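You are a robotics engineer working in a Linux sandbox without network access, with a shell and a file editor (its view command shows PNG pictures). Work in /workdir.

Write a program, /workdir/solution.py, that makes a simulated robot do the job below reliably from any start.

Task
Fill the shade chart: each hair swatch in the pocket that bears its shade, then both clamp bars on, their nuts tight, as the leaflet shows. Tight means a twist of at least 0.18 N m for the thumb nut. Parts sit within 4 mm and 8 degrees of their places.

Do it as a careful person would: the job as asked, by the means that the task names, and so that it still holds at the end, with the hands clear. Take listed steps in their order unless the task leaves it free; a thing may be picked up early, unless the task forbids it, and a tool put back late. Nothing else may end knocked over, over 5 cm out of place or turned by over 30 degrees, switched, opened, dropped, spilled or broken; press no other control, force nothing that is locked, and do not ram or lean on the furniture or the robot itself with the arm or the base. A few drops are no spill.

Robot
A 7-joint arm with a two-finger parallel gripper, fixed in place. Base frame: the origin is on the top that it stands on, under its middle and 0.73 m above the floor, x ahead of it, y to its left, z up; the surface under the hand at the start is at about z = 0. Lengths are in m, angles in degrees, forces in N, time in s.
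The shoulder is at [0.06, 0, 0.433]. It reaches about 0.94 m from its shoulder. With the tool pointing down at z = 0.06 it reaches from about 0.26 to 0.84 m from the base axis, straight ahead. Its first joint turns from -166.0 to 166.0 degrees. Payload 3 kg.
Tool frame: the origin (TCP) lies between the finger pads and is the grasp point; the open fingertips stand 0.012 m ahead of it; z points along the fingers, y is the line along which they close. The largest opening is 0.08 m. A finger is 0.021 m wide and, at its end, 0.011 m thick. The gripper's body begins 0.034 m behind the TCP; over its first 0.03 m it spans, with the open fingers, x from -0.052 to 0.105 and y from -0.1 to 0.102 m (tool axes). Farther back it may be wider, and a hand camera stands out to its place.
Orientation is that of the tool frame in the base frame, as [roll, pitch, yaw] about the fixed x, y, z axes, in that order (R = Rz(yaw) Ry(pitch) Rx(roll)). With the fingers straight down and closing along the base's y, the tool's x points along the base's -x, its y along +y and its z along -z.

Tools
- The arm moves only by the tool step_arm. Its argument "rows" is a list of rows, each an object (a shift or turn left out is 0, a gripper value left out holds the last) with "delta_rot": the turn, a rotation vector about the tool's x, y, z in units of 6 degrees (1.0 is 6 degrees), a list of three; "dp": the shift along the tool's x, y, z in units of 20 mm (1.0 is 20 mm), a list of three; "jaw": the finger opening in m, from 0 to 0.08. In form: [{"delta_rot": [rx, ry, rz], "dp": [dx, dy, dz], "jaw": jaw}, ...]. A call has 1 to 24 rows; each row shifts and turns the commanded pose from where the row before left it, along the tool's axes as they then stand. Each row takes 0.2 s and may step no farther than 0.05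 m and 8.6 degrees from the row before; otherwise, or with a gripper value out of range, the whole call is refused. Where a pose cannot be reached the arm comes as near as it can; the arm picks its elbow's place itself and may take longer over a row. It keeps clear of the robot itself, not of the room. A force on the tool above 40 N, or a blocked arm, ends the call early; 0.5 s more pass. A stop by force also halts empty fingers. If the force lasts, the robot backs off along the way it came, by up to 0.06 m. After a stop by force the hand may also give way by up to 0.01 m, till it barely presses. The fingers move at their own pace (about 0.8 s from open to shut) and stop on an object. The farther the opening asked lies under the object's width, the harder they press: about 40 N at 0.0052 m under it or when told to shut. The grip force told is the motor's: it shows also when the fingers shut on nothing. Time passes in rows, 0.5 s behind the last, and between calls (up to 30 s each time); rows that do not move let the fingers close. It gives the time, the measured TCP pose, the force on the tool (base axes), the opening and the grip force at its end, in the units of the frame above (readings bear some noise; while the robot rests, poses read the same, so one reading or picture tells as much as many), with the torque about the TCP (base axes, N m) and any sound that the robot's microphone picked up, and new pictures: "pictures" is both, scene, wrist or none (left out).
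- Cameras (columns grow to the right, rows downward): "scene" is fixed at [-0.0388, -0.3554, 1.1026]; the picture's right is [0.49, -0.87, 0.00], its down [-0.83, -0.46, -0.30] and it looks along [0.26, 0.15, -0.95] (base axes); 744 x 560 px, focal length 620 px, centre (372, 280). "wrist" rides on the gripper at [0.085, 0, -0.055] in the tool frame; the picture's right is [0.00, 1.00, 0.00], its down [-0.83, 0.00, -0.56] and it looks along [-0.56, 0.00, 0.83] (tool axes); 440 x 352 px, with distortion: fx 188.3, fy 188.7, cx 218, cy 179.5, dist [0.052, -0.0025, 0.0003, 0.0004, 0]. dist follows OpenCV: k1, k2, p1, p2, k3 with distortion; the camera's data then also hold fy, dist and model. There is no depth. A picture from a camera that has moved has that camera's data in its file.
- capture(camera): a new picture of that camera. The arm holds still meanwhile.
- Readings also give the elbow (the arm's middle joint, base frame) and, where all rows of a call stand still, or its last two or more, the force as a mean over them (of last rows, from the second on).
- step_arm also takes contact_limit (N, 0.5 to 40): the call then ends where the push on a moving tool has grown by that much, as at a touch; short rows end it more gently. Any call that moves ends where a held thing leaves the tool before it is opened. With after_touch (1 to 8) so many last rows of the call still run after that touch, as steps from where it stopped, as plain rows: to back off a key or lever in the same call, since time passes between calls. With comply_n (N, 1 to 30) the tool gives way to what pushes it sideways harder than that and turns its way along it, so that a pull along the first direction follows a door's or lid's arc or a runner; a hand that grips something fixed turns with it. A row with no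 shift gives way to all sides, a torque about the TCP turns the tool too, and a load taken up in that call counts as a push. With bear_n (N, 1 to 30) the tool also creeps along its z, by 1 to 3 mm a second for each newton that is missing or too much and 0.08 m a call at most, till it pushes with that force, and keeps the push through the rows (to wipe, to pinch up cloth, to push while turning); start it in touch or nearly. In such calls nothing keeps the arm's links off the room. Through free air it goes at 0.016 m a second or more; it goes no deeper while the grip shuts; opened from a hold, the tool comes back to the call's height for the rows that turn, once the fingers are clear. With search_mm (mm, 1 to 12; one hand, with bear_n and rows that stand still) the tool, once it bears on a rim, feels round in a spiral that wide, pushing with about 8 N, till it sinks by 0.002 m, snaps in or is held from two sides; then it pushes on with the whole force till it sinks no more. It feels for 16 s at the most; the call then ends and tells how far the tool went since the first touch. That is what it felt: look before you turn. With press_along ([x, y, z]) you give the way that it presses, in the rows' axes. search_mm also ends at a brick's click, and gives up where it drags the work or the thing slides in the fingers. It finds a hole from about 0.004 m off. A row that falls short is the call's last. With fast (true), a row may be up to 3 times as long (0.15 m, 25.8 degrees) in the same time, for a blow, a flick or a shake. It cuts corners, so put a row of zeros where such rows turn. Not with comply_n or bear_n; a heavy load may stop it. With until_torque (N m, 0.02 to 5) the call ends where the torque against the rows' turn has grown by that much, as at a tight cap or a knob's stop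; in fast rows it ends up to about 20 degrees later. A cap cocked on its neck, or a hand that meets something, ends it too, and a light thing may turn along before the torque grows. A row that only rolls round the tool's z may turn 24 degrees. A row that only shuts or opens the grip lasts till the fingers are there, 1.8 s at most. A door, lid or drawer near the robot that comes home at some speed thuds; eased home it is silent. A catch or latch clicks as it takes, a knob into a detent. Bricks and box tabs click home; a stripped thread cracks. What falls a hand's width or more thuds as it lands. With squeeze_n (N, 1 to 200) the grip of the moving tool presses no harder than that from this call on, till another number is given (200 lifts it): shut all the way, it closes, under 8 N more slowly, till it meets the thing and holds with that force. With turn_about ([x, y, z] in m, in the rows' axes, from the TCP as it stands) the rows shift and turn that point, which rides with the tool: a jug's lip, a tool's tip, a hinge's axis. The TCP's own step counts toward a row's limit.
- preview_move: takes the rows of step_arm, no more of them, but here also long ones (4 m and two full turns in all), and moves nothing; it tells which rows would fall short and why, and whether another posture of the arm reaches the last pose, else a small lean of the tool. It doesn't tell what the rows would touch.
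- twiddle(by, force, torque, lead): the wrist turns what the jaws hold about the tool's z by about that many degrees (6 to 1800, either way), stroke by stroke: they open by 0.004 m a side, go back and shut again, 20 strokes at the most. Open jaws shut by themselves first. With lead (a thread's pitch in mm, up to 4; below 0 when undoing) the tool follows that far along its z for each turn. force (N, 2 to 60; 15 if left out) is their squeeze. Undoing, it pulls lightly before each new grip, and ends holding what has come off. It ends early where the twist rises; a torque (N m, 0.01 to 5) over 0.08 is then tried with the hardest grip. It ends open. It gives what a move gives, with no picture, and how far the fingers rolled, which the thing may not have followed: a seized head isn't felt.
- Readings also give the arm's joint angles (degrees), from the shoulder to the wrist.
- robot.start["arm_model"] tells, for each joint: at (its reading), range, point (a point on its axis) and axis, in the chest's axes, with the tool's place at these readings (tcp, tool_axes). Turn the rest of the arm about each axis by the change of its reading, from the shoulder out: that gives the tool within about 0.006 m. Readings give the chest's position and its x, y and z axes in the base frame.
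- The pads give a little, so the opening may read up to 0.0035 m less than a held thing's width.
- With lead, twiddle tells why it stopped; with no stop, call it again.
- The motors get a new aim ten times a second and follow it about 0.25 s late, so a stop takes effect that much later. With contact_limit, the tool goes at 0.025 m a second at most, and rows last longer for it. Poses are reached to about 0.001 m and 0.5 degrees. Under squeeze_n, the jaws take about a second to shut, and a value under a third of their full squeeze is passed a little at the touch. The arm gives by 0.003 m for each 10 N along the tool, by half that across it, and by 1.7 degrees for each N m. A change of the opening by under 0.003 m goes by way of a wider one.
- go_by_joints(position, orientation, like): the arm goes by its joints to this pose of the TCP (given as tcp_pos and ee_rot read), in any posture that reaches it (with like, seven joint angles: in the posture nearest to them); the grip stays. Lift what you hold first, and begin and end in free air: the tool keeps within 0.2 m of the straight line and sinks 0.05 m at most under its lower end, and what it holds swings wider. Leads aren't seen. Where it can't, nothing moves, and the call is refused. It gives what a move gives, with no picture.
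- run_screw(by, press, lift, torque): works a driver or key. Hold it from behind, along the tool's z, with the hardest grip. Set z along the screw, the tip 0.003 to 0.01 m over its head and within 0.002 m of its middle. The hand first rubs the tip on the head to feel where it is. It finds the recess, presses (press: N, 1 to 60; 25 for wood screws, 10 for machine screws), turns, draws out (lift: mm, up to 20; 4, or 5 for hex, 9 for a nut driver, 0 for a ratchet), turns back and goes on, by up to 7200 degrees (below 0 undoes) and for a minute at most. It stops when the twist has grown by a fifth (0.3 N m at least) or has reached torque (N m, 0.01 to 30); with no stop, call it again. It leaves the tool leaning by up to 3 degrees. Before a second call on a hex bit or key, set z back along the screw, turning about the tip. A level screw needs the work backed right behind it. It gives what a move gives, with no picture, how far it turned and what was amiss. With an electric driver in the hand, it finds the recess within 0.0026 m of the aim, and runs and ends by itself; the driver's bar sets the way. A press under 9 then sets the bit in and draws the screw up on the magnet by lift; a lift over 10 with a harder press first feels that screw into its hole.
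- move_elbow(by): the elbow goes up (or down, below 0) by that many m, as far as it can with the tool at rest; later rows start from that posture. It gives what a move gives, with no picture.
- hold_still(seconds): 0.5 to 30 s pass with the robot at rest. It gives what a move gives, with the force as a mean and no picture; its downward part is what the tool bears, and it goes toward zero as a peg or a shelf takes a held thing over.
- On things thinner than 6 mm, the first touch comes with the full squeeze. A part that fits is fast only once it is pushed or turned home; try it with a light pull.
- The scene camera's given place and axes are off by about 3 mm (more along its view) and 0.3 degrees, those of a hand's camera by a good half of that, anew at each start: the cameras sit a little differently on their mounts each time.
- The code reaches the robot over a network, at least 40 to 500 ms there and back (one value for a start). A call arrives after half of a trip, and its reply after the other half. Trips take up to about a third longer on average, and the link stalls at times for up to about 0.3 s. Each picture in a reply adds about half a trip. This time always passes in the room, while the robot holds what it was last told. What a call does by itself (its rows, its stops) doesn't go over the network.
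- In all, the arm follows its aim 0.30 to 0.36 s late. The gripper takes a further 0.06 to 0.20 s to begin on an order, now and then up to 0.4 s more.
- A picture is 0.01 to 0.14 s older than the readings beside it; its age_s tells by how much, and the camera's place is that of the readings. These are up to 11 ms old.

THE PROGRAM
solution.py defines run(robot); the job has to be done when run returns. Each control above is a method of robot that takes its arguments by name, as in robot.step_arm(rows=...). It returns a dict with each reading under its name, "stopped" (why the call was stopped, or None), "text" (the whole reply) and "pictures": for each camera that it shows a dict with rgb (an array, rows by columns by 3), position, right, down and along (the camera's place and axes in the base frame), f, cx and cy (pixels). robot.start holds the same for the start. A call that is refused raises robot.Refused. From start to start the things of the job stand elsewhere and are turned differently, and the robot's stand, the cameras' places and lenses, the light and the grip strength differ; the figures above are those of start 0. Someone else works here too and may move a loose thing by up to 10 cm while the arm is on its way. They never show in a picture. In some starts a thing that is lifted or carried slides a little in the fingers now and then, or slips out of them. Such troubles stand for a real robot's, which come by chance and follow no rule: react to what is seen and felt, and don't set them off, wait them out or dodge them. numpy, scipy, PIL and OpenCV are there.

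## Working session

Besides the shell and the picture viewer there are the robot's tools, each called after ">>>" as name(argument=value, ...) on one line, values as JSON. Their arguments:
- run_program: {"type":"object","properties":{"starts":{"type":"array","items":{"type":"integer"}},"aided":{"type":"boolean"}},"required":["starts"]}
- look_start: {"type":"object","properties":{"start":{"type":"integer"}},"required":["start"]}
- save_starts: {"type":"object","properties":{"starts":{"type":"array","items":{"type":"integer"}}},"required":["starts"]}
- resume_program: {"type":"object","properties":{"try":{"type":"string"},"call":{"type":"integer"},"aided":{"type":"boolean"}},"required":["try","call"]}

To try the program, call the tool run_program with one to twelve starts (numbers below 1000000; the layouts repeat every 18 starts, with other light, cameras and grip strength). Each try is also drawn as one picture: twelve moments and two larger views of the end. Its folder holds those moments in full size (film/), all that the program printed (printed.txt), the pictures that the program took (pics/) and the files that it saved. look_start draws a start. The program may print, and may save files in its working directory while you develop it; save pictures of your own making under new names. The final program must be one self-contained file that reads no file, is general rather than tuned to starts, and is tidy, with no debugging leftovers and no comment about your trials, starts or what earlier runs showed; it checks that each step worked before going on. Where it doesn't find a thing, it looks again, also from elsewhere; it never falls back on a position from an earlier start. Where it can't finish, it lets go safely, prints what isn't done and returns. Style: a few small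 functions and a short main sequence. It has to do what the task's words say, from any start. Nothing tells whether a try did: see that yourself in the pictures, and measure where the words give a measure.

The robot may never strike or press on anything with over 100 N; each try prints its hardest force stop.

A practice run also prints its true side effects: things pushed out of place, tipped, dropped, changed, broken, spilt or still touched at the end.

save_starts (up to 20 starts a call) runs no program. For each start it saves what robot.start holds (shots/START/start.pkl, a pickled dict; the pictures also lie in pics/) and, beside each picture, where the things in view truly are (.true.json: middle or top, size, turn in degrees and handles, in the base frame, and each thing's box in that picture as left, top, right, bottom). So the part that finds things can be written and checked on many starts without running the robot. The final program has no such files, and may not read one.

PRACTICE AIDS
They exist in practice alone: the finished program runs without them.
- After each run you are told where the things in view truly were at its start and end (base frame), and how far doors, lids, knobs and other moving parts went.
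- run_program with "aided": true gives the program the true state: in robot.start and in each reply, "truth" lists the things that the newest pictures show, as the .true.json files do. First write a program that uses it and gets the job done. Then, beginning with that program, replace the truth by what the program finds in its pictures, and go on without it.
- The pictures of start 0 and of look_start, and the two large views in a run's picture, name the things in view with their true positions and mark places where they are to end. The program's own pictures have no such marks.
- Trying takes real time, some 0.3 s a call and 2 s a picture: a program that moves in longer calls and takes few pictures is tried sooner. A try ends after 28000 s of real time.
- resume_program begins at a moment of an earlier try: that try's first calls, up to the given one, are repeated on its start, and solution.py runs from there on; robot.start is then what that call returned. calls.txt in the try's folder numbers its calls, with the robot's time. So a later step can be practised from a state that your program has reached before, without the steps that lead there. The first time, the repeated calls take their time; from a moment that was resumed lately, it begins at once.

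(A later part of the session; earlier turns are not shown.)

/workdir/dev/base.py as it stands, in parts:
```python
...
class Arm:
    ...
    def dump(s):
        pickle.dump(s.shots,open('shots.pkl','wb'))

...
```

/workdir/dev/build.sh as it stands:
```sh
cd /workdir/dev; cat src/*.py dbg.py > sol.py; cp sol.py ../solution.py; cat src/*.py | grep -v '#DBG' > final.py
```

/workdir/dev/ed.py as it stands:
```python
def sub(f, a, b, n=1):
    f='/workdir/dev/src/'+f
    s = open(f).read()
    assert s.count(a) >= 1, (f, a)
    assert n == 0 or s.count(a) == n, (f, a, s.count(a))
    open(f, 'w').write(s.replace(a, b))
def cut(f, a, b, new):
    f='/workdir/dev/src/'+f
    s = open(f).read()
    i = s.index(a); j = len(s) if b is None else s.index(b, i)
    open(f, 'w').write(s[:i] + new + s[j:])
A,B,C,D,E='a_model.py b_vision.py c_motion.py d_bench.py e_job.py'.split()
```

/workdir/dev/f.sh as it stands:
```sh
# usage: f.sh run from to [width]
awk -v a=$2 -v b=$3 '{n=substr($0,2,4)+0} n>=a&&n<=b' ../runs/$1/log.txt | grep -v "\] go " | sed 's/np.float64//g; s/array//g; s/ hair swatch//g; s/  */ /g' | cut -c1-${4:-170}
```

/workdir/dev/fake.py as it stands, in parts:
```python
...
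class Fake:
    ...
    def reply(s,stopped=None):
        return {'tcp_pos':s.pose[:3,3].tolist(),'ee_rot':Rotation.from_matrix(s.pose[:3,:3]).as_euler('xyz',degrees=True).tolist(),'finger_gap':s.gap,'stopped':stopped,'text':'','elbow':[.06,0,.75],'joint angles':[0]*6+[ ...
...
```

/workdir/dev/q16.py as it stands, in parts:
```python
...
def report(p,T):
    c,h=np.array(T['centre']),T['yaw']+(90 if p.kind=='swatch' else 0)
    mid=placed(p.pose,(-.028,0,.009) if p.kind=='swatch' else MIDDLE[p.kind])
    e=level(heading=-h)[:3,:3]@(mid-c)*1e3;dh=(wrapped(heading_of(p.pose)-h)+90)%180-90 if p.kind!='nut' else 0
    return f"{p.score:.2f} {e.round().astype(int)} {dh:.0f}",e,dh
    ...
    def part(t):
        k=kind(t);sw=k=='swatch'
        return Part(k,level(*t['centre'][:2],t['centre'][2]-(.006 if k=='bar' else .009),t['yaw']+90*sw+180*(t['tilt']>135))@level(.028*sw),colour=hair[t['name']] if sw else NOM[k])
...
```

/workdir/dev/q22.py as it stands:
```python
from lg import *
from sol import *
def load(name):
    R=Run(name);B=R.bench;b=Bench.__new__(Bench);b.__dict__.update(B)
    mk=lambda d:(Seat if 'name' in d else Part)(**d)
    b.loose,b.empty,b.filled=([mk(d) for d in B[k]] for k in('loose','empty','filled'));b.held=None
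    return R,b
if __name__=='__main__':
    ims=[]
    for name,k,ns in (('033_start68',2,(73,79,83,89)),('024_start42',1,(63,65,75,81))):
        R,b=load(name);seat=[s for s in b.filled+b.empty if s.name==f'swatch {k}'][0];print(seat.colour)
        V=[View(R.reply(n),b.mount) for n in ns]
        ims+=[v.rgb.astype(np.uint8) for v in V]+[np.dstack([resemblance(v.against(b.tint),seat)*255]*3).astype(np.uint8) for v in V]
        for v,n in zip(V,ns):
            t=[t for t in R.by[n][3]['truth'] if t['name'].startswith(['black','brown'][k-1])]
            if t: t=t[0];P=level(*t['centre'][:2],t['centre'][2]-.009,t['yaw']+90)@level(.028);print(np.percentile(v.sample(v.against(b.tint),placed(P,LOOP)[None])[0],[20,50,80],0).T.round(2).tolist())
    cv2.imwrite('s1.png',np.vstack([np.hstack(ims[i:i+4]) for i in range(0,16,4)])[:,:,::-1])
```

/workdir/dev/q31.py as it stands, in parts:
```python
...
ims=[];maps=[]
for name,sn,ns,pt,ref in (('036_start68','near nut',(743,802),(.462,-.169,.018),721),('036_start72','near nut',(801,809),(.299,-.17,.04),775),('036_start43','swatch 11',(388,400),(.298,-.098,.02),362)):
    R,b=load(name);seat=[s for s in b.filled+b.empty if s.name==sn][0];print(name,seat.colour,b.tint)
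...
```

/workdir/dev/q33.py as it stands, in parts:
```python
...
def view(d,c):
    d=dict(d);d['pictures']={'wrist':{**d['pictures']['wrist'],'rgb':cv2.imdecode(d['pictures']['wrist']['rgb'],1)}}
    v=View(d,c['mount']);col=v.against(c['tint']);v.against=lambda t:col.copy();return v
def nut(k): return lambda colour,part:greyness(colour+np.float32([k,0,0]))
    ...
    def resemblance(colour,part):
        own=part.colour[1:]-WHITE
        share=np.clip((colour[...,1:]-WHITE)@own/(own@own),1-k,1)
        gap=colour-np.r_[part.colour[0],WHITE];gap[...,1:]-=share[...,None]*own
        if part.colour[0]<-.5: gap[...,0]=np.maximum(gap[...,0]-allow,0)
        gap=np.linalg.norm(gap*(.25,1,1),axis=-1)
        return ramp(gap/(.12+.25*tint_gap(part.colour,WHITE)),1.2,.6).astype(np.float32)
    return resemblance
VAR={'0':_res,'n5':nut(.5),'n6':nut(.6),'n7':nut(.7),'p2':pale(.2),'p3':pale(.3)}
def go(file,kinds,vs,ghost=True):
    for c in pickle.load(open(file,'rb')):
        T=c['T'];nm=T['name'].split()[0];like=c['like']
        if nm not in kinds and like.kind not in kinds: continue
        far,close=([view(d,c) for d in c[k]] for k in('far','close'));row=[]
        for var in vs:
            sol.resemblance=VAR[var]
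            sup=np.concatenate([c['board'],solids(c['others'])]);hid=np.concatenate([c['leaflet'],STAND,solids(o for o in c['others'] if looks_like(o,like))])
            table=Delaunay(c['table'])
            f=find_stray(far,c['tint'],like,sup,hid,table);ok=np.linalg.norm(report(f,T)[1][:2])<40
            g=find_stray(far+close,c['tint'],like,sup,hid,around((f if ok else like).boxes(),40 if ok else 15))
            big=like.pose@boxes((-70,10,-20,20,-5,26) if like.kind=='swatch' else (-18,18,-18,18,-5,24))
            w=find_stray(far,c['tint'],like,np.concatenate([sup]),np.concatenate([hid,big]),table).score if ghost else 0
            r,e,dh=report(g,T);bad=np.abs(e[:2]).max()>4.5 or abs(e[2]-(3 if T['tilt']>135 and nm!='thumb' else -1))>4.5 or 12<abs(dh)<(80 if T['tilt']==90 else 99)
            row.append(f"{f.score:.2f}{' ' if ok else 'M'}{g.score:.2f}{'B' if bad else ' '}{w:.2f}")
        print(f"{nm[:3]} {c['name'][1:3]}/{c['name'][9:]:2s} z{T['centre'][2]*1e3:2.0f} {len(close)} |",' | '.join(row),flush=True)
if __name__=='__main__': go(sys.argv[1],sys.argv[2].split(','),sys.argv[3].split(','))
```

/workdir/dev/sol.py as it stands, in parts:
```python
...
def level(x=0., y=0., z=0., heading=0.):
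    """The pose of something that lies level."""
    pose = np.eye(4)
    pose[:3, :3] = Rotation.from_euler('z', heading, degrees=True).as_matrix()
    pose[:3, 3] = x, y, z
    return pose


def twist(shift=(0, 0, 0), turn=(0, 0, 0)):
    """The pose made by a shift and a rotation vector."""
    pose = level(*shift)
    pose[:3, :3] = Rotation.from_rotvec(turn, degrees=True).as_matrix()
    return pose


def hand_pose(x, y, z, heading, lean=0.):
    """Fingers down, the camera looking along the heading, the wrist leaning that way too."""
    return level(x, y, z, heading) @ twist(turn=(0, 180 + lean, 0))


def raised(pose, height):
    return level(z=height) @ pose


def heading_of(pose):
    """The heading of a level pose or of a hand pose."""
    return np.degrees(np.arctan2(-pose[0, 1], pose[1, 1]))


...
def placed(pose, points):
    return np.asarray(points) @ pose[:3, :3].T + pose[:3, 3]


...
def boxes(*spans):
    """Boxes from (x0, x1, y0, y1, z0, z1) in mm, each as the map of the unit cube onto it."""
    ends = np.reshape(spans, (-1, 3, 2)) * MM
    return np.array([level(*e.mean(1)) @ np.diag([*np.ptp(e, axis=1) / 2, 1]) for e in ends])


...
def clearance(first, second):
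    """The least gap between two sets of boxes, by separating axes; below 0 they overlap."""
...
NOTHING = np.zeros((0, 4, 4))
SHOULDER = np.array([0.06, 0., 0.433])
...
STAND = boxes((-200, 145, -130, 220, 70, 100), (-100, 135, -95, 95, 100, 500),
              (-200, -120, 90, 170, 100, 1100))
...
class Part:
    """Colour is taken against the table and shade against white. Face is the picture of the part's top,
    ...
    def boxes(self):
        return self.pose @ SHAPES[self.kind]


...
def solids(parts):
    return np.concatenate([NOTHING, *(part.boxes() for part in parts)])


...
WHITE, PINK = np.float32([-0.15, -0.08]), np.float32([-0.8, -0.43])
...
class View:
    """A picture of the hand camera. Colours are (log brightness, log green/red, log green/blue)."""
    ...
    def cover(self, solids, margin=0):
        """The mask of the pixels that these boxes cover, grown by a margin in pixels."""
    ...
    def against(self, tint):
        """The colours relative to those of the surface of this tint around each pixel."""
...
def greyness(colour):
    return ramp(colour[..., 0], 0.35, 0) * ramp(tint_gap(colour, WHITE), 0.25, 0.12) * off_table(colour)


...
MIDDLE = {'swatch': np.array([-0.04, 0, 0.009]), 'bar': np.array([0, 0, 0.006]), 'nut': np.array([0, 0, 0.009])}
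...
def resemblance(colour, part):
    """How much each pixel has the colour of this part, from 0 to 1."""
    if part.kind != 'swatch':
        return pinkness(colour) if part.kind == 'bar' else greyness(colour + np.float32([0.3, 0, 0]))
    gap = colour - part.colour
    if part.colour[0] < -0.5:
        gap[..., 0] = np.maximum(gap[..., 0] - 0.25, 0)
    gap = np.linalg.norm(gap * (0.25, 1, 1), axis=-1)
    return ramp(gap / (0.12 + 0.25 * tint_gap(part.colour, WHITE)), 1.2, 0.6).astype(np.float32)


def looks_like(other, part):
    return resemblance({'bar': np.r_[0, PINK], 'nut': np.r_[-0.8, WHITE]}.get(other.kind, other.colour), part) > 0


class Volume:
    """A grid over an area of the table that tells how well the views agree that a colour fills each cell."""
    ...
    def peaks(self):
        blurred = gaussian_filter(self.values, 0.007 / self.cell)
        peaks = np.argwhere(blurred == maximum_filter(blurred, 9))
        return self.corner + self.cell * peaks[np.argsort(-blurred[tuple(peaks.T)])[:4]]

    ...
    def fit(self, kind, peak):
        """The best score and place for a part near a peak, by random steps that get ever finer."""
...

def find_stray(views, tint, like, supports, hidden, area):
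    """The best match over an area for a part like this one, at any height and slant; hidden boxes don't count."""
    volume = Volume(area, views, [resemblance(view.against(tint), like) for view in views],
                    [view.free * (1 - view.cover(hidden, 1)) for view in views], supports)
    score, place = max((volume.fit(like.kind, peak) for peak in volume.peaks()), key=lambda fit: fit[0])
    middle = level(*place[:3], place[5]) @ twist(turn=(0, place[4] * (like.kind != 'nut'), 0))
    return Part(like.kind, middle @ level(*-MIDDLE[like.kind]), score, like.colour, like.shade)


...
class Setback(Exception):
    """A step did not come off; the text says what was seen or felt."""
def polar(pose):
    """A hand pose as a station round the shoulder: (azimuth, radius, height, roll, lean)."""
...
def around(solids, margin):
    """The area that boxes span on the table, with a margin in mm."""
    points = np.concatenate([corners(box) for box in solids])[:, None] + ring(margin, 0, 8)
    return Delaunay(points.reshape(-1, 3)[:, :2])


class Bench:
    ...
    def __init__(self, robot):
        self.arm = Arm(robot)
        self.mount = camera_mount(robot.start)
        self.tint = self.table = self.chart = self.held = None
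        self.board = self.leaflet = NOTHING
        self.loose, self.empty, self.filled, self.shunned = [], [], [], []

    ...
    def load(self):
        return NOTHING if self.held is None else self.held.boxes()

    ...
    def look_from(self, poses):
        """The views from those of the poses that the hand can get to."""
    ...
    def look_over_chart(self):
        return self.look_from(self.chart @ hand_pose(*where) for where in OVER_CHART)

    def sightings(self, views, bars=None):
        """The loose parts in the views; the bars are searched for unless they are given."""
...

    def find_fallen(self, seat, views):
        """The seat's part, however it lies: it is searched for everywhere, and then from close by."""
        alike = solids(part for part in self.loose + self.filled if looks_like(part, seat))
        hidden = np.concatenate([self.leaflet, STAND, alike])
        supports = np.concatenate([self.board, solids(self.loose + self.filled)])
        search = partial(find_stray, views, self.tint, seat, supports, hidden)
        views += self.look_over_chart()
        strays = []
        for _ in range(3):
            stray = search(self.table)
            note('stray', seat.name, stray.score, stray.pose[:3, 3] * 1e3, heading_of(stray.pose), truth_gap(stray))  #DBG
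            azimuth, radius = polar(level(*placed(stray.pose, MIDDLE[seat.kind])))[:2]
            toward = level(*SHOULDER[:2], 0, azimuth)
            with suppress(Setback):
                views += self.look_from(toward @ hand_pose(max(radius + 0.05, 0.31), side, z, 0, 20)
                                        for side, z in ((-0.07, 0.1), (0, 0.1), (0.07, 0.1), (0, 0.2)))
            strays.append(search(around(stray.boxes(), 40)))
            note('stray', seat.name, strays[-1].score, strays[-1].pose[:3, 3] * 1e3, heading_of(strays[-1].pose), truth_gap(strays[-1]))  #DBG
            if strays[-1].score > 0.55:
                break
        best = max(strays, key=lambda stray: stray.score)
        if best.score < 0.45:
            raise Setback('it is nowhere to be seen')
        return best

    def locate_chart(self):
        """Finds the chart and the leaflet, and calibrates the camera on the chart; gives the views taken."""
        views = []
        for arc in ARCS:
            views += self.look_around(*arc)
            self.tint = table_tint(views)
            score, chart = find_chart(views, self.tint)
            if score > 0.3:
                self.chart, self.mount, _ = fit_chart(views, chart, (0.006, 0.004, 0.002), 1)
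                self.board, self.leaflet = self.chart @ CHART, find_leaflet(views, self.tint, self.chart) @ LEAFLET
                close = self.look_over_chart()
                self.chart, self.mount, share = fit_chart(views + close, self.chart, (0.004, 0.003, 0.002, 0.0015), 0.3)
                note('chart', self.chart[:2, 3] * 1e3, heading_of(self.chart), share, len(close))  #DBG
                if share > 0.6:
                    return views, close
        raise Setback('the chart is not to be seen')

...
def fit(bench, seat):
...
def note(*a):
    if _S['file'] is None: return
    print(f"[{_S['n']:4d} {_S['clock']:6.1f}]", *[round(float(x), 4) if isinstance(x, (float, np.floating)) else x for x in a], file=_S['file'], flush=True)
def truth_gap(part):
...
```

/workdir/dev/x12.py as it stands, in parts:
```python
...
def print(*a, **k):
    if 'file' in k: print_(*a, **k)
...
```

```bash
cd /workdir/dev; sleep 400; wc -l vA.txt vB.txt; cat > q34.py <<'EOF'
import collections,numpy as np
D=collections.defaultdict(list)
for l in open('vA.txt').readlines()+open('vB.txt').readlines():
    p=l.rstrip('\n').split(' | ')
    if len(p)<3: continue
    D[l[:3]].append([(float(q[:4]),q[4]=='M',float(q[5:9]),q[9]=='B',float(q[10:])) for q in p[1:]])
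for k,v in D.items():
    v=np.array(v)
    print(k,len(v),' || '.join(f"M{int(x[:,1].sum())} B{int(x[:,3].sum())} close min {x[:,2].min():.2f} med {np.median(x[:,2]):.2f} <.45:{(x[:,2]<.45).sum()} ghost {x[:,4].max():.2f}" for x in v.swapaxes(0,1)))
EOF
python q34.py
```

```text
  51 vA.txt
  78 vB.txt
 129 total
red 12 M0 B0 close min 0.57 med 0.74 <.45:0 ghost 0.45 || M0 B3 close min 0.63 med 0.90 <.45:0 ghost 0.66
pur 13 M1 B2 close min 0.39 med 0.83 <.45:1 ghost 0.42 || M1 B3 close min 0.44 med 0.91 <.45:1 ghost 0.53
blu 9 M0 B1 close min 0.59 med 0.77 <.45:0 ghost 0.39 || M0 B1 close min 0.74 med 0.85 <.45:0 ghost 0.43
gre 17 M1 B3 close min 0.39 med 0.76 <.45:1 ghost 0.55 || M1 B4 close min 0.39 med 0.78 <.45:1 ghost 0.57
tea 8 M0 B1 close min 0.35 med 0.42 <.45:5 ghost 0.35 || M0 B1 close min 0.78 med 0.89 <.45:0 ghost 0.46
pin 14 M8 B7 close min 0.00 med 0.32 <.45:8 ghost 0.76 || M7 B7 close min 0.00 med 0.49 <.45:7 ghost 0.75
cre 11 M0 B1 close min 0.56 med 0.85 <.45:0 ghost 0.53 || M1 B4 close min 0.60 med 0.76 <.45:0 ghost 0.65
gol 12 M0 B1 close min 0.55 med 0.72 <.45:0 ghost 0.43 || M0 B2 close min 0.68 med 0.88 <.45:0 ghost 0.50
bla 11 M0 B0 close min 0.73 med 0.76 <.45:0 ghost 0.52 || M0 B0 close min 0.74 med 0.78 <.45:0 ghost 0.57
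bro 11 M0 B1 close min 0.58 med 0.79 <.45:0 ghost 0.35 || M2 B3 close min 0.58 med 0.80 <.45:0 ghost 0.66
ora 11 M0 B1 close min 0.59 med 0.78 <.45:0 ghost 0.43 || M0 B1 close min 0.68 med 0.87 <.45:0 ghost 0.55
```

```bash
cd /workdir/dev; grep -h "^pin" vA.txt vB.txt; grep -h "^pur\|^gre" vA.txt vB.txt | grep "M\|B"; grep -h "stray swatch 8" ../runs/03[356]*/log.txt | sed 's/np.float64//g; s/array//g; s/ hair swatch//g; s/  */ /g' | cut -c1-110 | head -20
```

```text
pin 21/22 z29 3 | 0.78 0.86 0.76 | 0.87 0.91 0.75
pin 24/41 z25 4 | 0.82 0.89 0.42 | 0.87 0.91 0.48
pin 33/43 z301 4 | 0.38M0.19B0.38 | 0.43M0.18B0.43
pin 33/43 z302 4 | 0.38M0.08B0.38 | 0.43M0.09B0.43
pin 33/43 z301 4 | 0.38M0.14B0.38 | 0.43M0.15B0.43
pin 33/43 z303 4 | 0.38M0.19B0.38 | 0.43M0.23B0.43
pin 33/43 z303 4 | 0.38M0.19B0.38 | 0.43M0.19B0.43
pin 33/43 z304 4 | 0.38M0.20B0.38 | 0.43M0.21B0.43
pin 33/43 z 9 4 | 0.38M0.00B0.38 | 0.43M0.00B0.43
pin 33/43 z20 4 | 0.40M0.55 0.40 | 0.71 0.80 0.41
pin 36/43 z19 4 | 0.47 0.44 0.41 | 0.70 0.75 0.48
pin 36/68 z24 4 | 0.74 0.82 0.14 | 0.81 0.86 0.20
pin 36/75 z25 4 | 0.77 0.84 0.44 | 0.87 0.91 0.48
pin 36/77 z20 4 | 0.84 0.93 0.00 | 0.87 0.93 0.03
pur 21/22 z31 3 | 0.42M0.39B0.42 | 0.44M0.44B0.44
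gre 22/19 z19 4 | 0.62 0.53B0.43 | 0.62 0.55B0.44
gre 22/22 z17 4 | 0.65 0.63 0.37 | 0.77 0.78B0.41
gre 24/45 z23 3 | 0.69 0.71 0.40 | 0.69 0.73B0.44
gre 33/69 z 9 4 | 0.43M0.39B0.43 | 0.45M0.39B0.45
gre 33/69 z17 4 | 0.69 0.80B0.41 | 0.77 0.89 0.50
pur 36/68 z25 4 | 0.81 0.84 0.40 | 0.87 0.91B0.53
pur 36/72 z29 4 | 0.77 0.84B0.37 | 0.83 0.89B0.42
[ 471 1065.8] stray swatch 8 0.4357 [291.86 -52.67 48.16] -85.4231 ('gold', ([-75.9, 0.9]), (-76.4))
[ 479 1082.4] stray swatch 8 0.4348 [290.66 11.41 6.06] 83.624 ('red', ([ 16. , -13.4]), (94.6))
[ 619 1411.8] stray swatch 8 0.6288 [ 290.53 -241.29 22.95] 75.0137 ('pink', ([1.6, 2.7]), (5.0))
[ 627 1429.0] stray swatch 8 0.7171 [ 293.47 -246.47 6.25] 66.8717 ('pink', ([-2.3, -1.8]), (-3.1))
[ 263 599.2] stray swatch 8 0.4897 [238.32 60.78 6.48] -141.8931 ('pink', ([0.3, 0.5]), (-0.9))
[ 273 621.0] stray swatch 8 0.4449 [239.46 61.2 14.61] -139.8494 ('pink', ([-0.8, 0.9]), (1.2))
[ 273 621.0] stray swatch 8 0.4274 [239.63 61.56 16.62] -139.1405 ('pink', ([-1.2, 0.7]), (1.9))
[ 281 642.9] stray swatch 8 0.5227 [239.73 61.56 16.1 ] -140.1687 ('pink', ([-1.3, 0.8]), (0.8))
[ 281 642.9] stray swatch 8 0.4859 [239.63 61.54 16.66] -139.1609 ('pink', ([-1.2, 0.7]), (1.8))
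[ 289 664.4] stray swatch 8 0.5487 [239.65 61.6 16.01] -140.4439 ('pink', ([-1.2, 0.7]), (0.6))
[ 268 578.1] stray swatch 8 0.7615 [231.99 35.09 11.46] -155.5285 ('pink', ([-1.7, -1.2]), (-2.5))
[ 276 594.9] stray swatch 8 0.8192 [233.03 37.39 12.22] -157.8879 ('pink', ([-3.6, -2.8]), (-4.9))
[ 299 609.3] stray swatch 8 0.7712 [264.99 -53.62 19.45] -16.8312 ('pink', ([-23.7, -28. ]), (-88.8))
[ 307 625.1] stray swatch 8 0.8414 [265.25 -52.16 17.57] -15.2273 ('pink', ([-22.3, -27.8]), (-87.2))
[ 439 909.7] stray swatch 8 0.8753 [284.53 -13.98 22.64] -13.0736 ('red', ([ 14.2, -40.3]), (-3.1))
[ 447 926.6] stray swatch 8 0.9264 [284.71 -13.67 19.53] -11.4182 ('red', ([ 14.3, -39.9]), (-1.4))
```

```bash
cd /workdir/dev; cp vA.txt vA_p3.txt; cp vB.txt vB_p3.txt; sed -i "s/'p2':pale(.2)/'p15':pale(.15),'p2':pale(.2)/; s/if nm not in kinds and like.kind not in kinds: continue/if nm not in kinds and like.kind not in kinds or T['centre'][2]>.1: continue/" q33.py; (python q33.py cA.pkl swatch p15 > vA.txt 2>&1 & python q33.py cB.pkl swatch p15 > vB.txt 2>&1; wait) > /dev/null 2>&1 &
sleep 20; cat > p41.py <<'EOF'
from ed import *
cut(D,"    def find_fallen","    def locate_chart",'''    def find_fallen(self, seat, views):
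        """The seat's part, however it lies: up to three likely places on the table are looked at from close by.
        A place counts for less each time that the hand has been sent there."""
        def trust(stray):
            return stray.score - 0.15 * sum(clearance(stray.boxes(), other.boxes()) < 0 for other in self.fetched)

        alike = solids(part for part in self.loose + self.filled if looks_like(part, seat))
        search = partial(find_stray, views, self.tint, seat, np.concatenate([self.leaflet, STAND, alike]))
        supports, strays = np.concatenate([self.board, solids(self.loose + self.filled)]), []
        views += self.look_over_chart()
        while len(strays) < 3 and all(trust(stray) < 0.6 for stray in strays):
            stray = search(np.concatenate([supports, solids(strays)]), self.table)
            note('stray', seat.name, stray.score, stray.pose[:3, 3] * 1e3, heading_of(stray.pose), truth_gap(stray))  #DBG
            azimuth, radius = polar(level(*placed(stray.pose, MIDDLE[seat.kind])))[:2]
            toward = level(*SHOULDER[:2], 0, azimuth)
            with suppress(Setback):
                views += self.look_from(toward @ hand_pose(max(radius + 0.05, 0.31), side, z, 0, 20)
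                                        for side, z in ((-0.07, 0.1), (0, 0.1), (0.07, 0.1), (0, 0.2)))
            strays.append(search(supports, around(stray.boxes(), 40)))
            note('stray', seat.name, strays[-1].score, strays[-1].pose[:3, 3] * 1e3, heading_of(strays[-1].pose), truth_gap(strays[-1]))  #DBG
        best = max((stray for stray in strays if stray.score > 0.45), key=trust, default=None)
        if best is None:
            raise Setback('it is nowhere to be seen')
        self.fetched.append(replace(best))
        return best

''')
sub(D,"self.loose, self.empty, self.filled, self.shunned = [], [], [], []","self.loose, self.empty, self.filled, self.shunned, self.fetched = [], [], [], [], []")
sub(B,"def find_stray(views, tint, like, supports, hidden, area):","def find_stray(views, tint, like, hidden, supports, area):")
sub(B,"greyness(colour + np.float32([0.3, 0, 0]))","greyness(colour + np.float32([0.5, 0, 0]))")
EOF
python p41.py; sleep 540; wc -l vA.txt vB.txt
```

```text
  51 vA.txt
  52 vB.txt
 103 total
```

```bash
cd /workdir/dev; while pgrep -f q33.py >/dev/null && [ $SECONDS -lt 560 ]; do sleep 5; done; wc -l vA.txt vB.txt; sed -i 's/len(p)<3/len(p)<2/' q34.py; python q34.py
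```

```text
  51 vA.txt
  52 vB.txt
 103 total
red 12 M0 B2 close min 0.69 med 0.88 <.45:0 ghost 0.62
pur 11 M1 B2 close min 0.45 med 0.90 <.45:0 ghost 0.43
blu 9 M0 B1 close min 0.68 med 0.85 <.45:0 ghost 0.41
gre 13 M1 B2 close min 0.39 med 0.79 <.45:1 ghost 0.56
tea 6 M0 B0 close min 0.72 med 0.76 <.45:0 ghost 0.42
pin 5 M1 B2 close min 0.00 med 0.73 <.45:1 ghost 0.75
cre 10 M1 B1 close min 0.56 med 0.81 <.45:0 ghost 0.61
gol 8 M0 B1 close min 0.66 med 0.85 <.45:0 ghost 0.47
bla 11 M0 B0 close min 0.74 med 0.77 <.45:0 ghost 0.55
bro 10 M0 B1 close min 0.58 med 0.81 <.45:0 ghost 0.42
ora 8 M0 B1 close min 0.64 med 0.86 <.45:0 ghost 0.42
```

```bash
cd /workdir/dev; tail -2 vB.txt; cat > p42.py <<'EOF'
from ed import *
sub(B,'''of this part, from 0 to 1."""''','''of this part, from 0 to 1; hair may look paler on the white board."""''')
sub(B,"""    gap = colour - part.colour
""","""    gap, hue = colour - part.colour, part.colour[1:] - WHITE
    gap[..., 1:] -= np.clip(gap[..., 1:] @ hue / (hue @ hue + 1e-9), -0.15, 0)[..., None] * hue
""")
sub(D,"trust(stray) < 0.6 for","trust(stray) < 0.65 for")
EOF
python p42.py; sh build.sh; awk 'length>120' final.py; cat > q35.py <<'EOF'
"""replays find_fallen on logged views"""
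from q22 import *
import sol
for name,sn,a,z in (('036_start72','near nut',783,817),('036_start68','near nut',729,762),('036_start43','swatch 11',370,418)):
    R,b=load(name);seat=[s for s in b.filled+b.empty if s.name==sn][0];b.fetched=[]
    V=[View(R.reply(n),b.mount) for n in R.files if a<n<=z]
    b.table=around([b.board[0],*solids(b.sightings([View(R.reply(n),b.mount) for n in list(R.files)[:6]]))],20)
    b.loose=[p for p in b.loose if p.kind!=seat.kind]
    b.look_over_chart=lambda:V[6:12];rest=[V[12:16],V[16:20],V[20:]]*2;b.look_from=lambda p:rest.pop(0)
    sol.note=lambda *a:print('  ',*[round(x,2) if isinstance(x,float) else x for x in a[2:5]])
    for k in range(2 if 'nut' in sn else 1):
        try: s=b.find_fallen(seat,V[:6]);print(name,round(s.score,2),s.pose[:3,3]*1e3)
        except Setback as e: print(name,e)
EOF
python q35.py
```

```text
bro 36/68 z24 4 | 0.67 0.74 0.41
pin 36/68 z24 4 | 0.81 0.87 0.18
   0.59 [354.03 -10.75  28.59] -83.31
   0.54 [355.96 -13.74  27.96] -8.93
   0.46 [340.97  -8.99  48.04] 105.12
   0.53 [355.58 -13.51  27.98] -9.15
   0.46 [340.99  -8.96  48.1 ] -74.8
   0.53 [356.04 -13.04  27.2 ] -7.27
036_start72 0.54 [355.96 -13.74  27.96]
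   0.59 [354.03 -10.75  28.59] -83.31
   0.54 [355.96 -13.74  27.96] -8.93
   0.46 [340.97  -8.99  48.04] 105.12
   0.53 [355.58 -13.51  27.98] -9.15
   0.46 [340.99  -8.96  48.1 ] -74.8
   0.53 [356.04 -13.04  27.2 ] -7.27
036_start72 0.54 [355.96 -13.74  27.96]
   0.61 [353.32  57.19  29.99] 179.41
   0.46 [346.08  55.67  31.28] 75.79
   0.55 [ 458.25 -169.65    7.26] 91.83
   0.59 [ 458.83 -170.52    6.95] -94.63
   0.43 [336.42  65.08  51.59] -26.36
   0.47 [345.49  55.64  31.98] -17.49
036_start68 0.59 [ 458.83 -170.52    6.95]
   0.61 [353.32  57.19  29.99] 179.41
   0.46 [346.08  55.67  31.28] 75.79
   0.55 [ 458.25 -169.65    7.26] 91.83
   0.59 [ 458.83 -170.52    6.95] -94.63
   0.43 [336.42  65.08  51.59] -26.36
   0.47 [345.49  55.64  31.98] -17.49
036_start68 0.47 [345.49  55.64  31.98]
   0.74 [ 337.39 -110.01   10.85] -19.95
   0.79 [ 337.29 -110.95   14.63] -21.78
036_start43 0.79 [ 337.29 -110.95   14.63]
```

```bash
cd /workdir/dev; python - <<'EOF'
import pickle
out=[]
for f in('cA.pkl','cB.pkl'): out+=[c for c in pickle.load(open(f,'rb')) if c['like'].kind=='nut']
pickle.dump(out[::2],open('nA.pkl','wb'));pickle.dump(out[1::2],open('nB.pkl','wb'))
EOF
cat > q36.py <<'EOF'
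from q33 import *
def stray(views,c,like,hard,soft,k,sup,area):
    ims=[sol.resemblance(v.against(0),like)*(1-(1-k)*v.cover(soft,1)) for v in views]
    vol=Volume(area,views,ims,[v.free*(1-v.cover(hard,1)) for v in views],sup)
    s,p=max((vol.fit(like.kind,q) for q in vol.peaks()),key=lambda f:f[0])
    return Part('nut',level(*p[:3],p[5])@level(*-MIDDLE['nut']),s)
for c in pickle.load(open(sys.argv[1],'rb')):
    T,like=c['T'],c['like'];far,close=([view(d,c) for d in c[k]] for k in('far','close'));row=[]
    for var in sys.argv[2].split(','):
        sol.resemblance=nut(float(var.split('_')[0]));k=float(var.split('_')[1])
        sup=np.concatenate([c['board'],solids(c['others'])]);hard=np.concatenate([c['leaflet'],STAND,solids(o for o in c['others'] if o.kind=='nut')])
        soft=solids(o for o in c['others'] if o.kind=='swatch' and looks_like(o,like));table=Delaunay(c['table'])
        f=stray(far,c,like,hard,soft,k,sup,table);ok=np.linalg.norm(report(f,T)[1][:2])<20
        g=stray(far+close,c,like,hard,soft,k,sup,around((f if ok else like).boxes(),40 if ok else 10))
        w=stray(far,c,like,np.concatenate([hard,like.pose@boxes((-18,18,-18,18,-5,24))]),soft,k,sup,table).score if ok else f.score
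        e=report(g,T)[1];row.append(f"{f.score:.2f}{' ' if ok else 'M'}{g.score:.2f}{'B' if np.abs(e).max()>4.5 else ' '}{w:.2f}")
    print(f"{c['name'][1:3]}/{c['name'][9:]:2s} z{T['centre'][2]*1e3:2.0f} {len(close)} |",' | '.join(row),flush=True)
EOF
python q36.py nA.pkl .5_1,.5_.7 > vA.txt 2>&1 & python q36.py nB.pkl .5_1,.5_.7 > vB.txt 2>&1; wait; sort vA.txt vB.txt
```

```text
gre 36/76 z 9 4 | 0.49 0.81 0.43
21/19 z13 1 | 0.56M0.53 0.56 | 0.42 0.53 0.35
21/19 z19 3 | 0.65 0.48 0.56 | 0.65 0.48 0.35
21/20 z13 3 | 0.74 0.42B0.37 | 0.74 0.42B0.37
21/21 z19 3 | 0.77 0.85 0.49 | 0.77 0.85 0.35
21/21 z25 3 | 0.73 0.78B0.48 | 0.65 0.76B0.39
21/22 z19 3 | 0.61 0.70 0.35 | 0.61 0.70 0.32
21/22 z19 3 | 0.77 0.87 0.44 | 0.77 0.87 0.32
21/23 z31 3 | 0.72 0.41B0.36 | 0.37 0.21B0.36
21/23 z31 3 | 0.73 0.75 0.47 | 0.73 0.75 0.33
21/24 z19 1 | 0.76 0.82 0.51 | 0.76 0.82 0.31
21/24 z31 3 | 0.74 0.81B0.51 | 0.74 0.81B0.31
21/34 z13 0 | 0.59M0.33 0.59 | 0.55M0.33 0.55
21/34 z19 3 | 0.70 0.73 0.59 | 0.70 0.73 0.55
21/7  z 9 0 | 0.53M0.14 0.53 | 0.34M0.14 0.34
21/7  z19 3 | 0.62 0.49 0.53 | 0.62 0.49 0.33
22/22 z24 4 | 0.58M0.49B0.58 | 0.38M0.48B0.38
24/40 z50 4 | 0.82 0.81 0.56 | 0.74 0.74 0.36
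24/42 z50 4 | 0.86 0.88 0.58 | 0.86 0.88 0.48
24/45 z19 4 | 0.56M0.55 0.56 | 0.51 0.55 0.37
33/67 z19 2 | 0.85 0.84 0.54 | 0.85 0.84 0.44
33/68 z31 4 | 0.65M0.71 0.65 | 0.64 0.70 0.38
33/69 z13 4 | 0.61 0.69 0.58 | 0.61 0.69 0.34
33/71 z31 4 | 0.76 0.71 0.60 | 0.76 0.71 0.43
36/68 z 9 0 | 0.59M0.50B0.59 | 0.48 0.50B0.38
36/68 z 9 4 | 0.59M0.60B0.59 | 0.56 0.59B0.36
36/72 z31 4 | 0.75 0.79 0.54 | 0.42 0.48B0.32
gol 36/77 z13 4 | 0.66 0.90 0.42
gol 36/77 z25 4 | 0.90 0.92 0.32
pin 36/77 z20 4 | 0.88 0.93 0.01
tea 36/77 z23 4 | 0.83 0.89B0.42
```

```bash
cd /workdir/dev; ps aux | grep -c "q3[36].py"; cat > q37.py <<'EOF'
from q33 import *
def stray(views,c,like,hard,soft,k,sup,area):
    ims=[sol.resemblance(v.against(0),like)*(1-(1-k)*v.cover(soft,1)) for v in views]
    vol=Volume(area,views,ims,[v.free*(1-v.cover(hard,1)) for v in views],sup)
    s,p=max((vol.fit(like.kind,q) for q in vol.peaks()),key=lambda f:f[0])
    return Part(like.kind,level(*p[:3],p[5])@twist(turn=(0,p[4]*(like.kind!='nut'),0))@level(*-MIDDLE[like.kind]),s)
BIG={'swatch':(-70,10,-20,20,-5,26),'nut':(-18,18,-18,18,-5,24),'bar':(-165,165,-16,16,-25,35)}
for c in pickle.load(open(sys.argv[1],'rb')):
    T,like=c['T'],c['like'];nm=T['name'][:3]
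    if nm not in 'bla bro gre cre pin red cla thu' or 'green' in T['name'] or T['centre'][2]>.1: continue
    far,close=([view(d,c) for d in c[k]] for k in('far','close'));row=[]
    for k in (.8,None) if like.kind!='nut' else (.8,.8):
        if like.kind=='nut' and row: row*=2;break
        sup=np.concatenate([c['board'],solids(c['others'])]);hard=np.concatenate([c['leaflet'],STAND])
        soft=solids(o for o in c['others'] if looks_like(o,like));table=Delaunay(c['table'])
        if k is None: hard,soft,k=np.concatenate([hard,soft]),NOTHING,1
        f=stray(far,c,like,hard,soft,k,sup,table);ok=np.linalg.norm(report(f,T)[1][:2])<(20 if nm=='thu' else 40)
        g=stray(far+close,c,like,hard,soft,k,sup,around((f if ok else like).boxes(),40 if ok else 10))
        w=stray(far,c,like,np.concatenate([hard,like.pose@boxes(BIG[like.kind])]),soft,k,sup,table).score if ok else f.score
        r,e,dh=report(g,T);bad=np.abs(e[nm=='cla':2]).max()>4.5 or abs(e[2]-(3 if T['tilt']>135 and like.kind=='swatch' else -1))>4.5 or 12<abs(dh)<(80 if T['tilt']==90 else 99)
        row.append(f"{f.score:.2f}{' ' if ok else 'M'}{g.score:.2f}{'B' if bad else ' '}{w:.2f}")
    print(f"{nm} {c['name'][1:3]}/{c['name'][9:]:2s} z{T['centre'][2]*1e3:2.0f} {len(close)} |",' | '.join(row),flush=True)
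EOF
python q37.py cA.pkl > vA.txt 2>&1 & python q37.py cB.pkl > vB.txt 2>&1; wait; python q34.py
```

```text
0
Still running in the background as job /tmp/bash_jobs.1000/04c690a3c433 (pid 8034).
```

```bash
cd /workdir/dev; python q34.py; grep -h "^cla" vA.txt vB.txt | grep "M\|B" | head -20
```

```text
red 12 M0 B0 close min 0.71 med 0.88 <.45:0 ghost 0.61 || M0 B2 close min 0.69 med 0.88 <.45:0 ghost 0.62
thu 26 M4 B8 close min 0.14 med 0.69 <.45:4 ghost 0.55 || M4 B8 close min 0.14 med 0.69 <.45:4 ghost 0.55
cla 36 M0 B2 close min 0.74 med 0.87 <.45:0 ghost 0.56 || M0 B2 close min 0.69 med 0.87 <.45:0 ghost 0.19
pin 8 M1 B1 close min 0.00 med 0.89 <.45:1 ghost 0.64 || M1 B2 close min 0.00 med 0.89 <.45:1 ghost 0.75
cre 11 M1 B1 close min 0.56 med 0.81 <.45:0 ghost 0.61 || M1 B1 close min 0.56 med 0.81 <.45:0 ghost 0.61
gre 10 M1 B2 close min 0.39 med 0.73 <.45:1 ghost 0.56 || M1 B2 close min 0.39 med 0.73 <.45:1 ghost 0.56
bla 11 M0 B0 close min 0.74 med 0.77 <.45:0 ghost 0.55 || M0 B0 close min 0.74 med 0.77 <.45:0 ghost 0.55
bro 11 M0 B2 close min 0.58 med 0.81 <.45:0 ghost 0.42 || M0 B2 close min 0.58 med 0.81 <.45:0 ghost 0.44
cla 21/24 z31 3 | 0.80 0.83B0.35 | 0.78 0.80 0.03
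cla 22/22 z18 4 | 0.64 0.84 0.31 | 0.60 0.80B0.13
cla 33/66 z33 4 | 0.84 0.86B0.37 | 0.85 0.90B0.04
```

```bash
cd /workdir/dev; cat > p43.py <<'EOF'
from ed import *
cut(B,"def find_stray(","    score, place = max((volume.fit",'''def find_stray(views, tint, like, alike, hidden, supports, area):
    """The best match over an area for a part like this one, at any height and slant.

    What shows on the boxes of things that look alike counts for less, and on the hidden boxes for nothing.
    """
    images = [resemblance(view.against(tint), like) * (1 - 0.2 * view.cover(alike, 1)) for view in views]
    volume = Volume(area, views, images, [view.free * (1 - view.cover(hidden, 1)) for view in views], supports)
''')
sub(D,"seat, np.concatenate([self.leaflet, STAND, alike]))","seat, alike, np.concatenate([self.leaflet, STAND]))")
sub(D,"np.concatenate([supports, solids(strays)])","np.concatenate([supports, raised(solids(strays), 0.05)])")
EOF
python p43.py; sh build.sh; awk 'length>120' final.py; python q35.py | grep -v "^  "; cmp sol.py ../solution.py
```

```text
036_start72 0.56 [ 298.11 -175.27   23.29]
036_start72 0.56 [ 298.11 -175.27   23.29]
036_start68 0.59 [ 458.59 -170.15    7.57]
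036_start68 0.5 [330.66 150.76   2.04]
036_start43 0.79 [ 337.29 -110.95   14.63]
```

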